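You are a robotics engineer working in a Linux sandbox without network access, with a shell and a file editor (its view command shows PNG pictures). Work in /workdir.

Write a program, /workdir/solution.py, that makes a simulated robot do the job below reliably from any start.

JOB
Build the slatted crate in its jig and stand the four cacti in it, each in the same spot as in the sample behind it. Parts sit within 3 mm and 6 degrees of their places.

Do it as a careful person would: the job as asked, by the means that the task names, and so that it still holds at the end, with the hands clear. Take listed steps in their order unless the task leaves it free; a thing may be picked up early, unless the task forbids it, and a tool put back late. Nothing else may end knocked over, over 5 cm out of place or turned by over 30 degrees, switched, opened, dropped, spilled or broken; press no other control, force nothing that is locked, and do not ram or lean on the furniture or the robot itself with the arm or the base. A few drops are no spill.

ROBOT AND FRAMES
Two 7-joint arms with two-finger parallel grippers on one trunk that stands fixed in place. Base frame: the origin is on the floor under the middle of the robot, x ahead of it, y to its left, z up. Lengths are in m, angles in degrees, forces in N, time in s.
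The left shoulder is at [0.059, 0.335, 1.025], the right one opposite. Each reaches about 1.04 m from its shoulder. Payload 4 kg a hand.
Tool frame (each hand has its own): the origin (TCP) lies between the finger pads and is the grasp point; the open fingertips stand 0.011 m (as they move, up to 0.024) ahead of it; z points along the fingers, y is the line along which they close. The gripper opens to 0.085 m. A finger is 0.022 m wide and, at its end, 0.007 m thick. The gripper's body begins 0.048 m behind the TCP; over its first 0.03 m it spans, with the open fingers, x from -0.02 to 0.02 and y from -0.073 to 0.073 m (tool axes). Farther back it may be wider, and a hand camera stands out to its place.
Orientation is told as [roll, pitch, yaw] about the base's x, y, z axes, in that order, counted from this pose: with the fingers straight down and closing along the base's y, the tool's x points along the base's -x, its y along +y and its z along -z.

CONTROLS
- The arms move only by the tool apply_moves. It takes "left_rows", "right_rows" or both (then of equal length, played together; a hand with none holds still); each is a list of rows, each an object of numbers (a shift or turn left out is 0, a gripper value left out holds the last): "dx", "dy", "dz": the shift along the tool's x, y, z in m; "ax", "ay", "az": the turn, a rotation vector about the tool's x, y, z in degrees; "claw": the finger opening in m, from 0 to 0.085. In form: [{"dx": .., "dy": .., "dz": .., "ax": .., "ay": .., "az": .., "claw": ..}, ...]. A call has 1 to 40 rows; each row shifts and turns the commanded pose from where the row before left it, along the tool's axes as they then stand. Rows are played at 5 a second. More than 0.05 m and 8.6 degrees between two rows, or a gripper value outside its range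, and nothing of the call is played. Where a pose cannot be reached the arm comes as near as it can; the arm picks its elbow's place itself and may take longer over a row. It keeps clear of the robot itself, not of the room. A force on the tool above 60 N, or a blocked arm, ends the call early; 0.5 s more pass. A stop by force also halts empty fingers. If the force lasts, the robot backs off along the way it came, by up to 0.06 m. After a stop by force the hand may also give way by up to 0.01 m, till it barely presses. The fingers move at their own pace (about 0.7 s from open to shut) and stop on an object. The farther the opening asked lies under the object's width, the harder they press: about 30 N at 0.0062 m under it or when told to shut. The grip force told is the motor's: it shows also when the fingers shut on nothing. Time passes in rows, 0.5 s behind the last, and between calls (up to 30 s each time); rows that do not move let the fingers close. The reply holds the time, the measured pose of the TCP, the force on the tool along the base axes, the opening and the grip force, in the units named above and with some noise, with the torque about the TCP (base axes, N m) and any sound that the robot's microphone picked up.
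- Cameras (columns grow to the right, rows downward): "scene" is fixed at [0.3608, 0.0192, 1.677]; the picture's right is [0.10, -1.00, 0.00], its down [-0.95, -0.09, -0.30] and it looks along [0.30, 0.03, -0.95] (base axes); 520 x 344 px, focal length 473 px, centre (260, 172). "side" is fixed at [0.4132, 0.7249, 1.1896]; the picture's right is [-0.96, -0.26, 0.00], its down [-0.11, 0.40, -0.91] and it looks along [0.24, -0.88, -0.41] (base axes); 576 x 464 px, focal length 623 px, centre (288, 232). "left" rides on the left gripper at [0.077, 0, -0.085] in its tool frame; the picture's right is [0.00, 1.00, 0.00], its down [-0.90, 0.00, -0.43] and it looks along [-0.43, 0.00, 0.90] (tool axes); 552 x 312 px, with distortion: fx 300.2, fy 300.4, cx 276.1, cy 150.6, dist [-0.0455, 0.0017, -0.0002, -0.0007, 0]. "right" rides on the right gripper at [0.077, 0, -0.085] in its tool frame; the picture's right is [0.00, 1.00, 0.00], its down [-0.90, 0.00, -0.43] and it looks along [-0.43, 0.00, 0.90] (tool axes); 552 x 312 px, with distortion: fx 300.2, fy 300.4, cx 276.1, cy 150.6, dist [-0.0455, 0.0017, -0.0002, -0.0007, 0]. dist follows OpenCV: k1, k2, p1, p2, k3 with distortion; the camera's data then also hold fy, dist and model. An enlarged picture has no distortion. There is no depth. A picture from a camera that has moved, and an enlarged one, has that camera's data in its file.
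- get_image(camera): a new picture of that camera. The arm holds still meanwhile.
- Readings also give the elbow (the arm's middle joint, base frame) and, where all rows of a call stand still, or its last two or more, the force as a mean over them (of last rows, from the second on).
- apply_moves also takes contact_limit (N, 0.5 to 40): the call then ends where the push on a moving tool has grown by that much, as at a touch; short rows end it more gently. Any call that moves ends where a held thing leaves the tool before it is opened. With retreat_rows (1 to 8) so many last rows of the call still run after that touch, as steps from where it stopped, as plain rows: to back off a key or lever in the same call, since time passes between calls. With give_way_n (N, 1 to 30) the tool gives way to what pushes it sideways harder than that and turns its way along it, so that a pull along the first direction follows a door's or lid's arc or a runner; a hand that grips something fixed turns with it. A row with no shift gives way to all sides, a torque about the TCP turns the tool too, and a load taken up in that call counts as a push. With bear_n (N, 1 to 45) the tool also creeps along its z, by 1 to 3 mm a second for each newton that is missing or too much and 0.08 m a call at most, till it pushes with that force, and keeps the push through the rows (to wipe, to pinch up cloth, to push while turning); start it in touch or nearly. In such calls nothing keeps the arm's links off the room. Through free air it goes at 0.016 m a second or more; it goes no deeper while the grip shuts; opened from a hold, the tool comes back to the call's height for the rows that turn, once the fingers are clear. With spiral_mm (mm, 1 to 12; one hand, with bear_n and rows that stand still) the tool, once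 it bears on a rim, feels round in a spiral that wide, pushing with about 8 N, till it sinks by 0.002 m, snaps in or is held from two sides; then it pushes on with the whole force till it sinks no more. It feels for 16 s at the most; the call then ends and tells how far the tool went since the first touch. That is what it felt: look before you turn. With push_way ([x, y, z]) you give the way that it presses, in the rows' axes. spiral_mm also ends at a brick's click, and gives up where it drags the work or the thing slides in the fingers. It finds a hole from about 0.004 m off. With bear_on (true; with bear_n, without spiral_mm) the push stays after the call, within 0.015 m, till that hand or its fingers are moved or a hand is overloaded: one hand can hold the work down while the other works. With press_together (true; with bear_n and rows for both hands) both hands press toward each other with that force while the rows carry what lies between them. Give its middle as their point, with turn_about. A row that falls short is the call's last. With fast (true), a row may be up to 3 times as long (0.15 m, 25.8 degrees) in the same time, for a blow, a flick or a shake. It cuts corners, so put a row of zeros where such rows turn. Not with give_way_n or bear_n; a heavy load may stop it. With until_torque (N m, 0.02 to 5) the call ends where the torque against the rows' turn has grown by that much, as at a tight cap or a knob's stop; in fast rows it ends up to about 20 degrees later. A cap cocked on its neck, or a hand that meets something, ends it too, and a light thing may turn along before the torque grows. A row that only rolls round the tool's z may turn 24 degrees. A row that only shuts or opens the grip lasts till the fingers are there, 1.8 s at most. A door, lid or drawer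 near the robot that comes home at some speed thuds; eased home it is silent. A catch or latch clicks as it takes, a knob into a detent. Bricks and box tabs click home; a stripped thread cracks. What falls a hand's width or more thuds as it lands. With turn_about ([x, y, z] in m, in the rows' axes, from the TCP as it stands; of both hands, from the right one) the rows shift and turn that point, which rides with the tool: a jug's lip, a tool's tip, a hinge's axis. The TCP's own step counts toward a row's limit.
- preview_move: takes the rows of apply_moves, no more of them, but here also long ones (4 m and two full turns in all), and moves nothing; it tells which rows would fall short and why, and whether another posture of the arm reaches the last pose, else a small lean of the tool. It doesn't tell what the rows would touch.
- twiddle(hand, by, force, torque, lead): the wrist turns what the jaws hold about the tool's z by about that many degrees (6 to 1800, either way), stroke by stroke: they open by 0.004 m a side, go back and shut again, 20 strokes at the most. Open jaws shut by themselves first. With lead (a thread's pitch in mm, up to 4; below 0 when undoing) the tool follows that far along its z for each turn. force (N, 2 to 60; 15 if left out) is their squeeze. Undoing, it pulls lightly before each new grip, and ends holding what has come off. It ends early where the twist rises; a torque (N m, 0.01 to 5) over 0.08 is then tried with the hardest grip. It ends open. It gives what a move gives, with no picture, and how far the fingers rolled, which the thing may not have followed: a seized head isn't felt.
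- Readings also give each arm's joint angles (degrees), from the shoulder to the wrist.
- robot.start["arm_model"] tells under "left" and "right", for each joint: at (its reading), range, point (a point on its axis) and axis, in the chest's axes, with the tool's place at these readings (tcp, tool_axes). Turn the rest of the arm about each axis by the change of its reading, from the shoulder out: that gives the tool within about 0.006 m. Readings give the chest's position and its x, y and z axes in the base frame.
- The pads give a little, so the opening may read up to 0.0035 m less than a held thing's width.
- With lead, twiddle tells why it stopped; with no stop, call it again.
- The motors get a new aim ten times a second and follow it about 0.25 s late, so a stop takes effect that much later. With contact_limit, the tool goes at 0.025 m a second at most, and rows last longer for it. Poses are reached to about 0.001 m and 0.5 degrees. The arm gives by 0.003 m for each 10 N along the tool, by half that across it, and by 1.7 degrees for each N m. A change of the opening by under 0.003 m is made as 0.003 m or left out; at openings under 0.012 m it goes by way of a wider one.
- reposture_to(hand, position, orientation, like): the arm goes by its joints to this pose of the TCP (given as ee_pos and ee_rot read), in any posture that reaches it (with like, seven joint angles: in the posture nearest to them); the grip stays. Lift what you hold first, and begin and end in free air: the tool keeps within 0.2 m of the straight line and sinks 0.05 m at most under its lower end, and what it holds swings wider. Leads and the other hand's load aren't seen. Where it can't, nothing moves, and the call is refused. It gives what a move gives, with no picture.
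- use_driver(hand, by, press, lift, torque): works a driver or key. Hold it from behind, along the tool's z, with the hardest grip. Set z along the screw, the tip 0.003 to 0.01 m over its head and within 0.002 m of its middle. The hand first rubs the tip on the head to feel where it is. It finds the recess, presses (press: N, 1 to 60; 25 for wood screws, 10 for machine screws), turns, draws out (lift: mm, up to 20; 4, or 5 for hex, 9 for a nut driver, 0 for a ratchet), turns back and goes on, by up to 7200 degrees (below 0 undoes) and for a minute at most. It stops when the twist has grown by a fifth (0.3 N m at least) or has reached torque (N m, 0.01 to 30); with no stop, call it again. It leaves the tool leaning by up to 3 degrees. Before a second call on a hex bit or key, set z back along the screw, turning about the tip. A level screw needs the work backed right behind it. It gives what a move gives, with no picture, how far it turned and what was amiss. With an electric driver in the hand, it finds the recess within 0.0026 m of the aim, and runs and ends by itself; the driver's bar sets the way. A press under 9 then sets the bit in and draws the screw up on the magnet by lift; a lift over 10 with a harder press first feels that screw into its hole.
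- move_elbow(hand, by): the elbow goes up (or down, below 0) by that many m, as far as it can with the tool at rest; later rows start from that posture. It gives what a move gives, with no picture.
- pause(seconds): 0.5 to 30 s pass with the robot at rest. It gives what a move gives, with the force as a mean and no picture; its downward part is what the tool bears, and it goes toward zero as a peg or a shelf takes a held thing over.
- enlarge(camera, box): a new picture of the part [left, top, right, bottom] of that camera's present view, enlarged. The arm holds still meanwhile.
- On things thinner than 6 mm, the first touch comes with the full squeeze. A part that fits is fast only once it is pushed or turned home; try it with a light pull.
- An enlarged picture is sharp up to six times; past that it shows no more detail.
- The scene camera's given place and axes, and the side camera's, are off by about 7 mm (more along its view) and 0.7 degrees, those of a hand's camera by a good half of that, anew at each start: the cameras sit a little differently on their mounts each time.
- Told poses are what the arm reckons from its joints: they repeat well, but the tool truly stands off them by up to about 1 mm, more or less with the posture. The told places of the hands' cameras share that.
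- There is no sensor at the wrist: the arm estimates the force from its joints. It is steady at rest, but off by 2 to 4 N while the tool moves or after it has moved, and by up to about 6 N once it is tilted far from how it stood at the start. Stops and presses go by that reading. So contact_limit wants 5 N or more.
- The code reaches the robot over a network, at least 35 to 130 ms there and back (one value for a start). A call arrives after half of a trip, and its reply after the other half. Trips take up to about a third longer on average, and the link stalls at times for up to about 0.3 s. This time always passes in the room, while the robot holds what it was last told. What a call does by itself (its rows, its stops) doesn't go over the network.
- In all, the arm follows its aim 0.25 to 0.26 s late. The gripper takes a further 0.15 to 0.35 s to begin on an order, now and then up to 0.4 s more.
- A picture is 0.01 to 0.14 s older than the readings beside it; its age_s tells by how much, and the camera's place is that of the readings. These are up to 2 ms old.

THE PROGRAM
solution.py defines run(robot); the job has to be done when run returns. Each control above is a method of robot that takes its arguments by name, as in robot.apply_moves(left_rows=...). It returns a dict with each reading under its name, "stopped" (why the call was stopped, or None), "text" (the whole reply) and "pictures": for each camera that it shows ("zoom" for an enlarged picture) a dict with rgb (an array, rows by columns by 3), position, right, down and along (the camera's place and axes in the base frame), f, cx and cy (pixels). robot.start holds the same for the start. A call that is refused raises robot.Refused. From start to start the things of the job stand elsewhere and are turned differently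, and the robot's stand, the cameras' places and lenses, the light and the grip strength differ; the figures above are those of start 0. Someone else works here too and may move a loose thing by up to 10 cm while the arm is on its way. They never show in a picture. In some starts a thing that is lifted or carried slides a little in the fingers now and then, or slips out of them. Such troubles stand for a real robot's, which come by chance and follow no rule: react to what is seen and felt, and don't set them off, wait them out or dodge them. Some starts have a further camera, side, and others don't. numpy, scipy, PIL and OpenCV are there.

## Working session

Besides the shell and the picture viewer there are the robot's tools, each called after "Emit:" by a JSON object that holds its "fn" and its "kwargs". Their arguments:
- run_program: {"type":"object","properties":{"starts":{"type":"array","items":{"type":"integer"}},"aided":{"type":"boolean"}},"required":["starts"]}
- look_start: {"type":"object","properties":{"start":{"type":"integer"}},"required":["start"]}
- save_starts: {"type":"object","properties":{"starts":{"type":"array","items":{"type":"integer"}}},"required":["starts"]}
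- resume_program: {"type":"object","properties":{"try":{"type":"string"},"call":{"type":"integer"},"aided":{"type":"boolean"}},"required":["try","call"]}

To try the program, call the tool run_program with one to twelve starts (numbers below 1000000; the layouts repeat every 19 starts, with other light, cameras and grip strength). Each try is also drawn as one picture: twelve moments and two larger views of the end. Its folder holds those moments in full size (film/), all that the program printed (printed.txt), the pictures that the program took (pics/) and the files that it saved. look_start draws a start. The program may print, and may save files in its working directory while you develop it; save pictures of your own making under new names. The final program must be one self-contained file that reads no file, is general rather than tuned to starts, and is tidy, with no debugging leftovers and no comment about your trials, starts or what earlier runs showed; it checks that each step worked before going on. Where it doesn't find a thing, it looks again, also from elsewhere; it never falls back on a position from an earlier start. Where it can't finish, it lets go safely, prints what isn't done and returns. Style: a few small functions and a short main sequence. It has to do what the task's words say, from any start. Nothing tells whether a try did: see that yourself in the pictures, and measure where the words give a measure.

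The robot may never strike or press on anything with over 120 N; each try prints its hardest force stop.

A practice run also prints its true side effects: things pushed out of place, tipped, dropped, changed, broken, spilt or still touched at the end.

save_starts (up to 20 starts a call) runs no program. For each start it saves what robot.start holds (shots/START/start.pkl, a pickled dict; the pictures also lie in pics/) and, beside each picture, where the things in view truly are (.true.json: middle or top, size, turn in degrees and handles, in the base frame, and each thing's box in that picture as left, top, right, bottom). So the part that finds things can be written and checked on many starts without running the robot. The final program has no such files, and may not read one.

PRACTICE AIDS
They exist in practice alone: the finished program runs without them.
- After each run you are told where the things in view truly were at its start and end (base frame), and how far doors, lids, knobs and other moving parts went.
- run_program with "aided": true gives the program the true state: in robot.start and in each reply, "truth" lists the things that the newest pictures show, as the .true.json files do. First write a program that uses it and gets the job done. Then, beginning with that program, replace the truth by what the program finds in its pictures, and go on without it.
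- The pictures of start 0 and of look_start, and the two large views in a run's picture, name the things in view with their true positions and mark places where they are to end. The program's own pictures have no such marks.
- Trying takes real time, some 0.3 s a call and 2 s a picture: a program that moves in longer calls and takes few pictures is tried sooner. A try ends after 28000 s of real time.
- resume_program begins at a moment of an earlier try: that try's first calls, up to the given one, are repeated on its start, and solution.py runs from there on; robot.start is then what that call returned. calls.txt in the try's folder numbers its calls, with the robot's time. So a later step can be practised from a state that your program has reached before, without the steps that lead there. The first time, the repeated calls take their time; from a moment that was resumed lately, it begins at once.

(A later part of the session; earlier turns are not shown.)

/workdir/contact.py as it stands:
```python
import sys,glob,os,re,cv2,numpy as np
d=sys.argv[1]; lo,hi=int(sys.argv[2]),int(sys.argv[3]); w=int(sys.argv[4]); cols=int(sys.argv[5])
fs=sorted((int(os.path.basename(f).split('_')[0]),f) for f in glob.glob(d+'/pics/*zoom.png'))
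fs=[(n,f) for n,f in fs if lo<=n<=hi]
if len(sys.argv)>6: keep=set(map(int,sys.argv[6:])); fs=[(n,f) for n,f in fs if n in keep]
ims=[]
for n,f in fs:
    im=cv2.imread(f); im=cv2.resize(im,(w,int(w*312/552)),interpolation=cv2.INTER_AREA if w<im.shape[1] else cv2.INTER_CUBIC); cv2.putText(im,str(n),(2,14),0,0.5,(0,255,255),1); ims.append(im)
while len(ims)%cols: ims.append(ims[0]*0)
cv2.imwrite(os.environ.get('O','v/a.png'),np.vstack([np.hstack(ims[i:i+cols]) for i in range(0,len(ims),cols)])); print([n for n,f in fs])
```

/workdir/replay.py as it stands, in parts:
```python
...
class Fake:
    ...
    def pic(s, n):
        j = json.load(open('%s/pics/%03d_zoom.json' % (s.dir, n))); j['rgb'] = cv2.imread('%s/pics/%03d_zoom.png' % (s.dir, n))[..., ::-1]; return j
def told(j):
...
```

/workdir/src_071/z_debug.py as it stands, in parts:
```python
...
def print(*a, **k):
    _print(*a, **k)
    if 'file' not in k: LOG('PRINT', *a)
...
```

Emit:
{"fn": "run_program", "kwargs": {"starts": [242,243,244,245,246]}}

```text
start 242: the program ran to its end; ended at 1315 s after 777 calls; force stops 0; side effects: none; picture: runs/074_start242/film.png
truly, at the start (base frame, m): slatted crate side middle [0.726, -0.185, 0.769], turned -90.0 degrees; slatted crate side middle [0.774, -0.185, 0.769], turned -90.0 degrees; eared end slat middle [0.626, 0.231, 0.744], turned -90.0 degrees; eared end slat middle [0.626, 0.195, 0.744], turned -90.0 degrees; eared end slat middle [0.626, 0.159, 0.744], turned -90.0 degrees; eared end slat middle [0.74, 0.231, 0.744], turned -90.0 degrees; eared end slat middle [0.74, 0.195, 0.744], turned -90.0 degrees; eared end slat middle [0.74, 0.159, 0.744], turned -90.0 degrees; big potted barrel cactus middle [0.683, -0.199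, 0.76], turned -130.0 degrees; big potted cluster cactus middle [0.687, -0.108, 0.77], turned 166.0 degrees; big potted saguaro cactus middle [0.765, -0.073, 0.777], turned -170.0 degrees; big potted column cactus middle [0.555, 0.095, 0.772], turned 87.0 degrees; crate floor middle [0.678, 0.01, 0.742], turned -90.0 degrees; dresser cornice middle [0.537, 0.4, 0.739], turned -90.0 degrees; dresser shelf middle [0.601, 0.385, 0.748], turned -90.0 degrees; dresser shelf middle [0.659, 0.385, 0.748], turned -90.0 degrees
truly, at the end (base frame, m): slatted crate side middle [0.634, 0.01, 0.773], turned 90.0 degrees; slatted crate side middle [0.722, 0.009, 0.773], turned -90.0 degrees; eared end slat middle [0.679, -0.049, 0.795], turned -90.0 degrees; eared end slat middle [0.678, -0.049, 0.776], turned -90.0 degrees; eared end slat middle [0.679, -0.049, 0.757], turned -90.0 degrees; eared end slat middle [0.679, 0.067, 0.795], turned -90.0 degrees; eared end slat middle [0.679, 0.067, 0.776], turned -90.0 degrees; eared end slat middle [0.679, 0.067, 0.757], turned -90.0 degrees; big potted barrel cactus middle [0.66, 0.033, 0.769], turned -121.0 degrees; big potted cluster cactus middle [0.661, -0.014, 0.779], turned -156.0 degrees; big potted saguaro cactus middle [0.695, 0.033, 0.786], turned 179.0 degrees; big potted column cactus middle [0.697, -0.013, 0.781], turned 113.0 degrees; dresser cornice middle [0.537, 0.4, 0.739], turned -90.0 degrees; dresser shelf middle [0.601, 0.385, 0.748], turned -90.0 degrees; dresser shelf middle [0.659, 0.385, 0.748], turned -90.0 degrees; plate rack middle [0.74, 0.385, 0.787], turned -90.0 degrees

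start 243: the program ran to its end; ended at 1375 s after 827 calls; force stops 0; side effects: none; picture: runs/074_start243/film.png
truly, at the start (base frame, m): slatted crate side middle [0.726, -0.185, 0.769], turned -90.0 degrees; slatted crate side middle [0.774, -0.185, 0.769], turned -90.0 degrees; eared end slat middle [0.626, 0.231, 0.744], turned -90.0 degrees; eared end slat middle [0.626, 0.195, 0.744], turned -90.0 degrees; eared end slat middle [0.626, 0.159, 0.744], turned -90.0 degrees; eared end slat middle [0.74, 0.231, 0.744], turned -90.0 degrees; eared end slat middle [0.74, 0.195, 0.744], turned -90.0 degrees; eared end slat middle [0.74, 0.159, 0.744], turned -90.0 degrees; big potted barrel cactus middle [0.928, -0.159, 0.76], turned -101.0 degrees; big potted cluster cactus middle [0.513, 0.076, 0.77], turned -86.0 degrees; big potted saguaro cactus middle [0.623, -0.14, 0.777], turned 108.0 degrees; big potted column cactus middle [0.749, -0.29, 0.772], turned 38.0 degrees; dresser cornice middle [0.537, 0.4, 0.739], turned -90.0 degrees; dresser shelf middle [0.601, 0.385, 0.748], turned -90.0 degrees; dresser shelf middle [0.659, 0.385, 0.748], turned -90.0 degrees; plate rack middle [0.74, 0.385, 0.787], turned -90.0 degrees
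truly, at the end (base frame, m): slatted crate side middle [0.635, 0.009, 0.773], turned 90.0 degrees; slatted crate side middle [0.723, 0.009, 0.773], turned -90.0 degrees; eared end slat middle [0.679, -0.049, 0.795], turned -90.0 degrees; eared end slat middle [0.679, -0.049, 0.776], turned -90.0 degrees; eared end slat middle [0.679, -0.049, 0.757], turned -90.0 degrees; eared end slat middle [0.679, 0.067, 0.795], turned -90.0 degrees; eared end slat middle [0.679, 0.067, 0.776], turned -90.0 degrees; eared end slat middle [0.679, 0.067, 0.757], turned -90.0 degrees; big potted barrel cactus middle [0.661, 0.032, 0.769], turned -142.0 degrees; big potted cluster cactus middle [0.661, -0.014, 0.779], turned -93.0 degrees; big potted saguaro cactus middle [0.697, 0.031, 0.786], turned 146.0 degrees; big potted column cactus middle [0.697, -0.013, 0.781], turned 9.0 degrees; dresser cornice middle [0.537, 0.4, 0.739], turned -90.0 degrees; dresser shelf middle [0.601, 0.385, 0.748], turned -90.0 degrees; dresser shelf middle [0.659, 0.385, 0.748], turned -90.0 degrees; plate rack middle [0.74, 0.385, 0.787], turned -90.0 degrees

start 244: the program ran to its end; ended at 2353 s after 1570 calls; force stops 0; side effects: none; picture: runs/074_start244/film.png
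truly, at the start (base frame, m): slatted crate side middle [0.726, -0.135, 0.769], turned -90.0 degrees; slatted crate side middle [0.774, -0.135, 0.769], turned -90.0 degrees; eared end slat middle [0.626, 0.281, 0.744], turned -90.0 degrees; eared end slat middle [0.626, 0.245, 0.744], turned -90.0 degrees; eared end slat middle [0.626, 0.209, 0.744], turned -90.0 degrees; eared end slat middle [0.74, 0.281, 0.744], turned -90.0 degrees; eared end slat middle [0.74, 0.245, 0.744], turned -90.0 degrees; eared end slat middle [0.74, 0.209, 0.744], turned -90.0 degrees; big potted barrel cactus middle [0.577, 0.111, 0.76], turned 159.0 degrees; big potted cluster cactus middle [0.597, -0.006, 0.77], turned -15.0 degrees; big potted saguaro cactus middle [0.582, -0.21, 0.777], turned 175.0 degrees; big potted column cactus middle [0.624, -0.123, 0.772], turned -45.0 degrees; dresser cornice middle [0.537, 0.45, 0.739], turned -90.0 degrees; dresser shelf middle [0.601, 0.435, 0.748], turned -90.0 degrees; crate floor middle [0.678, 0.06, 0.742], turned -90.0 degrees; dresser shelf middle [0.659, 0.435, 0.748], turned -90.0 degrees
truly, at the end (base frame, m): slatted crate side middle [0.634, 0.06, 0.773], turned 90.0 degrees; slatted crate side middle [0.722, 0.06, 0.773], turned -90.0 degrees; eared end slat middle [0.678, 0.002, 0.795], turned -90.0 degrees; eared end slat middle [0.678, 0.002, 0.776], turned -90.0 degrees; eared end slat middle [0.678, 0.002, 0.757], turned -89.0 degrees; eared end slat middle [0.687, 0.162, 0.731], turned 85.0 degrees; eared end slat middle [0.678, 0.118, 0.776], turned -90.0 degrees; eared end slat middle [0.677, 0.118, 0.757], turned -90.0 degrees; big potted barrel cactus middle [0.577, 0.111, 0.76], turned 159.0 degrees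; big potted cluster cactus middle [0.597, -0.006, 0.77], turned -15.0 degrees; big potted saguaro cactus middle [0.582, -0.21, 0.777], turned 175.0 degrees; big potted column cactus middle [0.624, -0.123, 0.772], turned -45.0 degrees; dresser cornice middle [0.537, 0.45, 0.739], turned -90.0 degrees; dresser shelf middle [0.601, 0.435, 0.748], turned -90.0 degrees; dresser shelf middle [0.659, 0.435, 0.748], turned -90.0 degrees; plate rack middle [0.74, 0.435, 0.787], turned -90.0 degrees
end slat: it slipped out of the fingers
end slat: it is not where it was seen
end slat: there is no room to take it
end slat: there is no room to take it
end slat: it had to be drawn clear
end slat: there is no room to take it
end slat: there is no room to take it
end slat: there is no room to take it
end slat: there is no room to take it
end slat: the fingers did not get hold of it
end slat: there is no room to take it
end slat: there is no room to take it
end slat: there is no room to take it
end slat: there is no room to take it
end slat: there is no room to take it
end slat: there is no room to take it
end slat: there is no room to take it
end slat: there is no room to take it
end slat: there is no room to take it
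end slat: there is no room to take it
Stopped, as the end slat could not be put in its place. Not done: end slat, barrel cactus, column cactus, cluster cactus, saguaro cactus.

start 245: the program ran to its end; ended at 1373 s after 842 calls; force stops 0; side effects: none; picture: runs/074_start245/film.png
truly, at the start (base frame, m): slatted crate side middle [0.726, -0.185, 0.769], turned -90.0 degrees; slatted crate side middle [0.774, -0.185, 0.769], turned -90.0 degrees; eared end slat middle [0.626, 0.231, 0.744], turned -90.0 degrees; eared end slat middle [0.626, 0.195, 0.744], turned -90.0 degrees; eared end slat middle [0.626, 0.159, 0.744], turned -90.0 degrees; eared end slat middle [0.74, 0.231, 0.744], turned -90.0 degrees; eared end slat middle [0.74, 0.195, 0.744], turned -90.0 degrees; eared end slat middle [0.74, 0.159, 0.744], turned -90.0 degrees; big potted barrel cactus middle [0.522, 0.11, 0.76], turned -137.0 degrees; big potted cluster cactus middle [0.553, 0.047, 0.77], turned 49.0 degrees; big potted saguaro cactus middle [0.526, -0.251, 0.777], turned 61.0 degrees; big potted column cactus middle [0.752, 0.124, 0.772], turned -172.0 degrees; dresser shelf middle [0.601, 0.385, 0.748], turned -90.0 degrees; dresser cornice middle [0.537, 0.4, 0.739], turned -90.0 degrees; dresser shelf middle [0.659, 0.385, 0.748], turned -90.0 degrees; crate floor middle [0.678, 0.01, 0.742], turned -90.0 degrees
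truly, at the end (base frame, m): slatted crate side middle [0.633, 0.009, 0.773], turned 90.0 degrees; slatted crate side middle [0.721, 0.009, 0.773], turned -90.0 degrees; eared end slat middle [0.677, -0.049, 0.795], turned -90.0 degrees; eared end slat middle [0.677, -0.049, 0.776], turned -90.0 degrees; eared end slat middle [0.677, -0.049, 0.757], turned -90.0 degrees; eared end slat middle [0.678, 0.067, 0.795], turned -90.0 degrees; eared end slat middle [0.677, 0.067, 0.776], turned -90.0 degrees; eared end slat middle [0.678, 0.067, 0.757], turned -90.0 degrees; big potted barrel cactus middle [0.659, 0.032, 0.769], turned -129.0 degrees; big potted cluster cactus middle [0.659, -0.014, 0.779], turned 60.0 degrees; big potted saguaro cactus middle [0.694, 0.031, 0.786], turned 2.0 degrees; big potted column cactus middle [0.694, -0.013, 0.781], turned -174.0 degrees; dresser cornice middle [0.537, 0.4, 0.739], turned -90.0 degrees; dresser shelf middle [0.601, 0.385, 0.748], turned -90.0 degrees; dresser shelf middle [0.659, 0.385, 0.748], turned -90.0 degrees; plate rack middle [0.74, 0.385, 0.787], turned -90.0 degrees

start 246: the program ran to its end; ended at 2480 s after 1586 calls; force stops 0; side effects: none; picture: runs/074_start246/film.png
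truly, at the start (base frame, m): slatted crate side middle [0.726, -0.185, 0.769], turned -90.0 degrees; slatted crate side middle [0.774, -0.185, 0.769], turned -90.0 degrees; eared end slat middle [0.626, 0.231, 0.744], turned -90.0 degrees; eared end slat middle [0.626, 0.195, 0.744], turned -90.0 degrees; eared end slat middle [0.626, 0.159, 0.744], turned -90.0 degrees; eared end slat middle [0.74, 0.231, 0.744], turned -90.0 degrees; eared end slat middle [0.74, 0.195, 0.744], turned -90.0 degrees; eared end slat middle [0.74, 0.159, 0.744], turned -90.0 degrees; big potted barrel cactus middle [0.592, -0.002, 0.76], turned 48.0 degrees; big potted cluster cactus middle [0.536, 0.066, 0.77], turned -167.0 degrees; big potted saguaro cactus middle [0.564, -0.233, 0.777], turned 81.0 degrees; big potted column cactus middle [0.679, -0.159, 0.772], turned 120.0 degrees; dresser cornice middle [0.537, 0.4, 0.739], turned -90.0 degrees; dresser shelf middle [0.601, 0.385, 0.748], turned -90.0 degrees; dresser shelf middle [0.659, 0.385, 0.748], turned -90.0 degrees; plate rack middle [0.74, 0.385, 0.787], turned -90.0 degrees
truly, at the end (base frame, m): slatted crate side middle [0.635, 0.01, 0.773], turned 90.0 degrees; slatted crate side middle [0.723, 0.01, 0.773], turned -90.0 degrees; eared end slat middle [0.626, 0.231, 0.744], turned -90.0 degrees; eared end slat middle [0.626, 0.195, 0.744], turned -90.0 degrees; eared end slat middle [0.678, -0.048, 0.758], turned -90.0 degrees; eared end slat middle [0.74, 0.231, 0.744], turned -90.0 degrees; eared end slat middle [0.74, 0.195, 0.744], turned -90.0 degrees; eared end slat middle [0.707, 0.12, 0.731], turned 104.0 degrees; big potted barrel cactus middle [0.592, -0.002, 0.76], turned 48.0 degrees; big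 potted cluster cactus middle [0.536, 0.066, 0.77], turned -167.0 degrees; big potted saguaro cactus middle [0.564, -0.233, 0.777], turned 81.0 degrees; big potted column cactus middle [0.679, -0.159, 0.772], turned 120.0 degrees; dresser cornice middle [0.537, 0.4, 0.739], turned -90.0 degrees; dresser shelf middle [0.601, 0.385, 0.748], turned -90.0 degrees; dresser shelf middle [0.659, 0.385, 0.748], turned -90.0 degrees; plate rack middle [0.74, 0.385, 0.787], turned -90.0 degrees
end slat: it slipped out of the fingers
end slat: it is not where it was seen
end slat: the fingers did not get hold of it
end slat: the fingers did not get hold of it
end slat: it had to be drawn clear
end slat: the fingers did not get hold of it
end slat: the fingers did not get hold of it
end slat: the fingers did not get hold of it
end slat: the fingers did not get hold of it
end slat: the fingers did not get hold of it
end slat: the fingers did not get hold of it
end slat: the fingers did not get hold of it
end slat: the fingers did not get hold of it
end slat: the fingers did not get hold of it
end slat: the fingers did not get hold of it
end slat: the fingers did not get hold of it
end slat: the fingers did not get hold of it
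end slat: the fingers did not get hold of it
end slat: the fingers did not get hold of it
end slat: the fingers did not get hold of it
Stopped, as the end slat could not be put in its place. Not done: end slat, end slat, end slat, end slat, end slat, barrel cactus, column cactus, cluster cactus, saguaro cactus.
```

```bash
cd /workdir; for s in 244 246; do ls runs/074_start$s/pics/*zoom.png | sed 's/.*\///;s/_zoom.png//' | sort -n | awk '$1>380' | head -130 | tr '\n' ' '; echo; done; cat tests/drag.py; cat tests/stress3.py; python3 contact.py runs/074_start246 395 660 400 5
```

```text
386 388 398 400 408 422 424 429 431 437 439 449 451 458 472 474 479 481 488 490 499 501 509 522 525 530 532 538 540 550 552 559 573 575 580 582 589 591 600 603 610 625 627 629 631 639 647 649 657 659 667 670 677 685 687 689 691 699 701 710 712 720 722 729 737 740 742 744 752 754 762 764 772 774 781 790 792 794 796 815 817 825 827 835 837 844 852 854 856 858 867 869 877 879 887 889 896 904 906 908 911 919 921 929 931 939 941 948 956 958 960 963 971 973 981 983 991 993 1000 1008 1010 1012 1014 1023 1025 1033 1035 1043 1045 1052 
387 403 405 407 409 417 425 427 435 438 446 448 455 464 466 468 470 477 495 497 506 508 516 518 525 534 536 538 540 547 565 567 575 577 585 587 595 603 605 607 609 626 628 636 638 646 649 656 664 666 668 670 678 689 691 699 701 709 711 719 727 729 731 733 740 758 760 768 770 778 780 788 796 798 800 802 809 827 829 837 839 847 849 856 865 867 869 871 878 896 898 906 908 916 918 925 933 935 937 939 947 964 966 974 976 984 986 993 1002 1004 1006 1008 1015 1033 1035 1044 1046 1054 1056 1063 1071 1073 1075 1077 1084 1102 1104 1112 1114 1122 
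def _true(job, part):
    job.glance(); key = 'crate side' if isinstance(part, Side) else 'end slat'
    x = max([x for x in _truth['now'] if key in x['name']], key=lambda x: x['tilt']); LOG('TRUE', x['centre'], x['yaw'], x['tilt']); return x
def _topple(job, part, where, roll):
    plan = job.fetch(part, [(where, 0.0)]); h = plan.hand
    job.ferry(h, part, raised(where, 40)); foot = frame(*where[:2, 3], part.lowest(where), yaw=angles(where)[2])
    h.move(foot @ frame(z=4, roll=roll) @ inv(foot) @ where @ inv(part.held), 4); h.grip(24); h.move(h.aim @ frame(z=40), 5); h.move(h.hanging(raised(h.aim, 40)))
def _try(job, part):
    x = _true(job, part); c = 1000 * np.array(x['centre'])
    guess = frame(*c, 90, 0, x['yaw'] + 90) @ inv(part.middle)
    pose, s = fit_fallen(job.close_up(c, 60 if isinstance(part, Slat) else 90), part, guess); part.pose = part.resting(pose)
    LOG('rescue?', job.best_rescue(part, carry(job.crate, [(-60, -130, 180)])[0]) is not None)
    try: job.drag(part)
    except Lost as e: LOG('PRINT', e)
    _true(job, part)
_bt = best_touch
def best_touch(hands, part, shift, sp):
    h, p = _bt(hands, part, shift, sp); LOG('TOUCH', shift[:2, 3], h and (h.name, _six(p))); return h, p
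def _run(robot):
    first = robot.start; job = _restore(robot, _STATE)
    for h in job.hands: h.reading = first; h.aim = h.pose
    job.install(job.parts[0])
    slat = job.parts[2]; _topple(job, slat, job.crate @ frame(0, 71, -2.5), -32); _try(job, slat)
    side = job.parts[1]; _topple(job, side, job.crate @ frame(72, 0, 50, yaw=-90), -25); _try(job, side)
_drop = dict(plan=[], left=None)
_lift = Job.lift
def _lift2(s, hand, part, *a):
    _drop['left'] = _drop['plan'].pop(0) if _drop['plan'] and part is _drop['part'] else None
    return _lift(s, hand, part, *a)
Job.lift = _lift2
_play = Hand.play
def _play2(s, rows, **k):
    n = _drop['left']
    if n is None or not s.load or k: return _play(s, rows, **k)
    if n >= len(rows) - 1:
        _drop['left'] = max(n - len(rows) - 2, 0); return _play(s, rows, **k)
    _drop['left'] = None; w = s.opening
    rows = [dict(r) for r in rows[:n + 3]]; rows[n]['claw'] = min(w + 8, 85) / 1000
    _play(s, rows, **k); _play(s, [{'dx': 0.0}]); _play(s, [{'claw': 0.0}, {'dx': 0.0}]); LOG('DROPPED at', _six(s.pose))
    return False
Hand.play = _play2
_swap = Part.swap
def _swap2(a, b):
    _drop['stop'] = True; return _swap(a, b)
Part.swap = _swap2
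def _stress(job, seed, share):
    rng = np.random.default_rng(seed); bad = []; out = []
    for part in [p for p in job.parts if not p.done]:
        if isinstance(part, Slat) and any(isinstance(b, Side) or b.seat[1, 3] == part.seat[1, 3] for b in bad): continue
        if isinstance(part, Cactus): break
        n = int(rng.integers(17, 33) if isinstance(part, Slat) else rng.integers(18, 46)); _drop.update(plan=[n] if rng.random() < share and 'stop' not in _drop and len(out) < MOST else [], part=part); tag = len(_drop['plan']); t = _t[0]
        try: job.install(part)
        except Stuck as e: bad.append(part)
        if tag or not part.done: out.append('%s n%d@%d %s' % (part.name.split()[0], n, t, 'ok' if part.done else 'FAIL'))
        if bad or len(out) >= MOST and 'stop' not in _drop: break
    job.put_back()
    for h in job.hands: h.rest()
    _print(out)
def print(*a, **k):
    if 'file' in k: _print(*a, **k)
    else: LOG('PRINT', *a)
def _run(robot):
    if '_STATE' in globals():
        first = robot.start; job = _restore(robot, _STATE)
        for h in job.hands: h.reading = first; h.aim = h.pose
    else: job = Job(robot); job.survey()
    _stress(job, int(1e4 * abs(job.hands[0].mount[0, 3])) + SEED, SHARE)
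SEED, SHARE, MOST, FORCE = 0, 1.0, 4, True
_rescue = Job.rescue; _dragged = set()
def _rescue2(s, part):
    if FORCE and id(part) not in _dragged and part.flat and abs(part.pose[2, 1]) > 0.7:
        _dragged.add(id(part)); s.drag(part)
    return _rescue(s, part)
Job.rescue = _rescue2
_bt = best_touch
def best_touch(hands, part, shift, sp):
    h, p = _bt(hands, part, shift, sp); LOG('TOUCH', shift[:2, 3], h and (h.name, _six(p))); return h, p
_search = Job.search
def _search2(s, part):
    if len(part.misses) > 7: raise Stuck('enough')
    return _search(s, part)
Job.search = _search2

[403, 405, 407, 409, 417, 425, 427, 435, 438, 446, 448, 455, 464, 466, 468, 470, 477, 495, 497, 506, 508, 516, 518, 525, 534, 536, 538, 540, 547, 565, 567, 575, 577, 585, 587, 595, 603, 605, 607, 609, 626, 628, 636, 638, 646, 649, 656]
```

View /workdir/v/a.png

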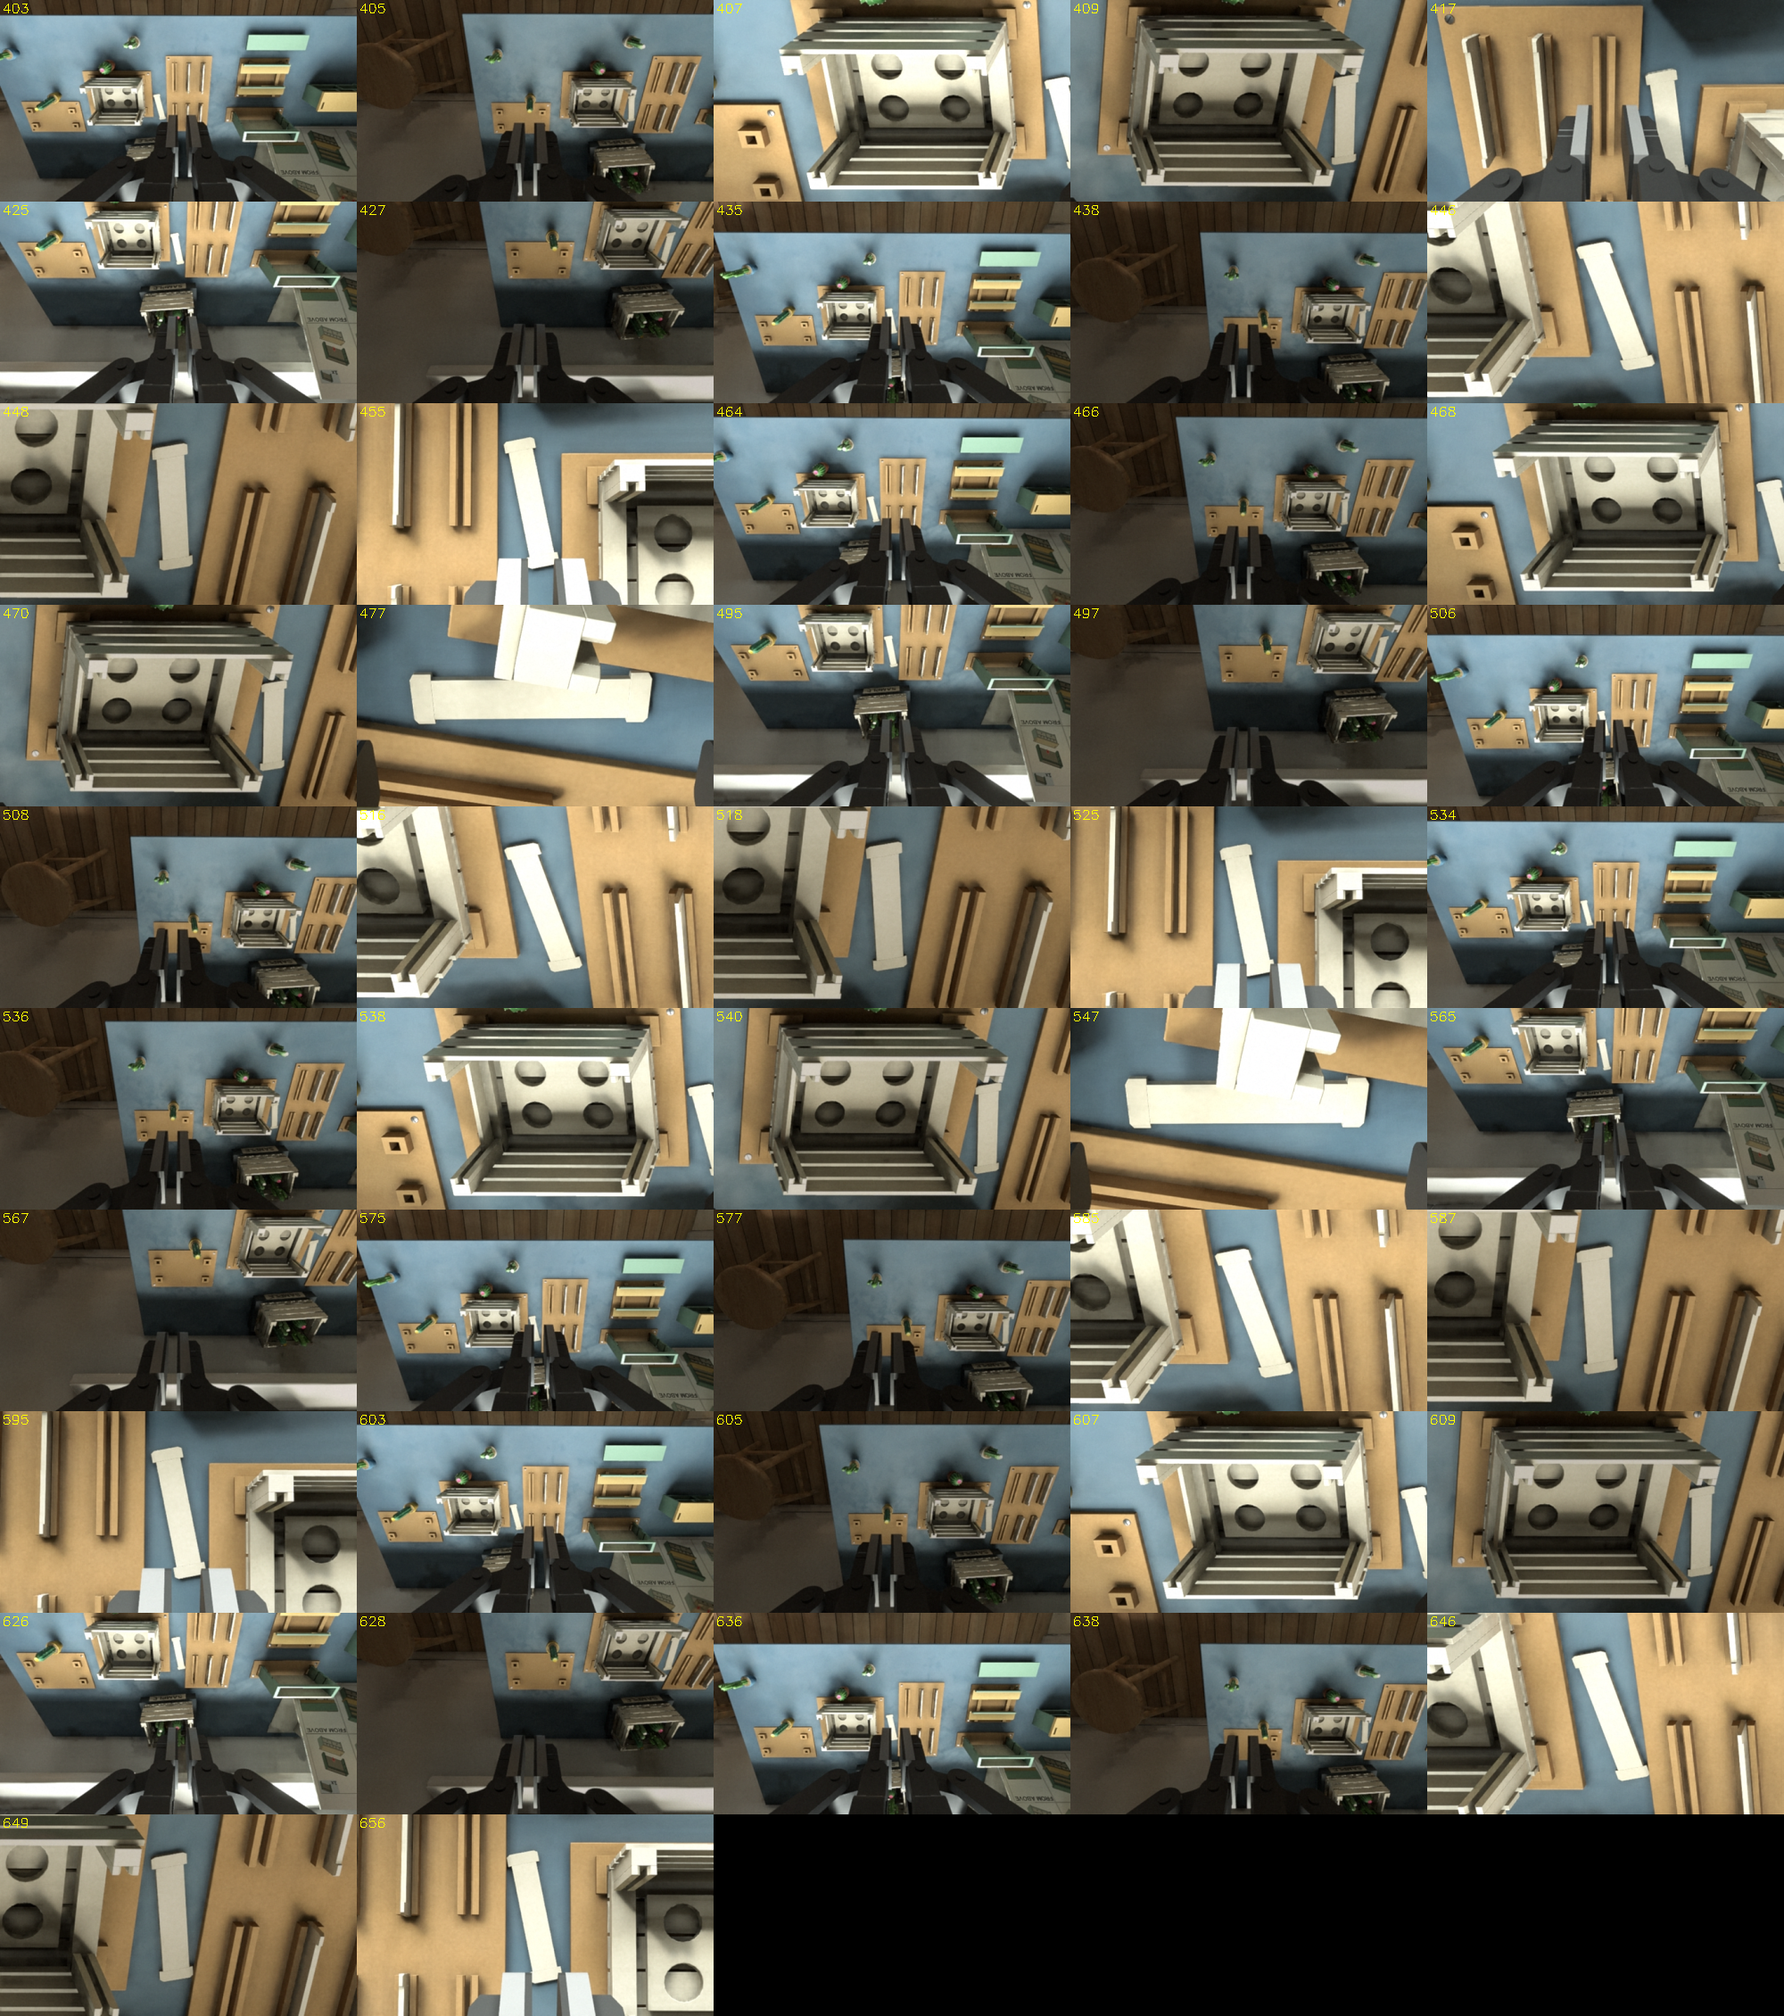

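Emit:
{"fn": "save_starts", "kwargs": {"starts": [244,246]}}

```text
shots/244: start.pkl, pics/000_scene.true.json, pics/000_right.true.json, pics/000_left.true.json, pics/000_side.true.json
shots/246: start.pkl, pics/000_scene.true.json, pics/000_right.true.json, pics/000_left.true.json, pics/000_side.true.json
```

```bash
cd /workdir && python3 contact.py runs/074_start244 690 1100 400 5 720 722 729 774 781 827 835 837 844 887 889 896 941 948 993 1000 1052 && cp v/a.png v/b.png && python3 contact.py runs/070_start234 470 830 330 6 >/dev/null && python3 -c "
import cv2,numpy as np
a=cv2.imread('v/a.png');b=cv2.imread('v/b.png');print(a.shape,b.shape)
cv2.imwrite('v/a.png',cv2.resize(a,None,fx=0.85,fy=0.85,interpolation=cv2.INTER_AREA))"
```

```text
[720, 722, 729, 774, 781, 827, 835, 837, 844, 887, 889, 896, 941, 948, 993, 1000, 1052]
(2046, 1980, 3) (904, 2000, 3)
```

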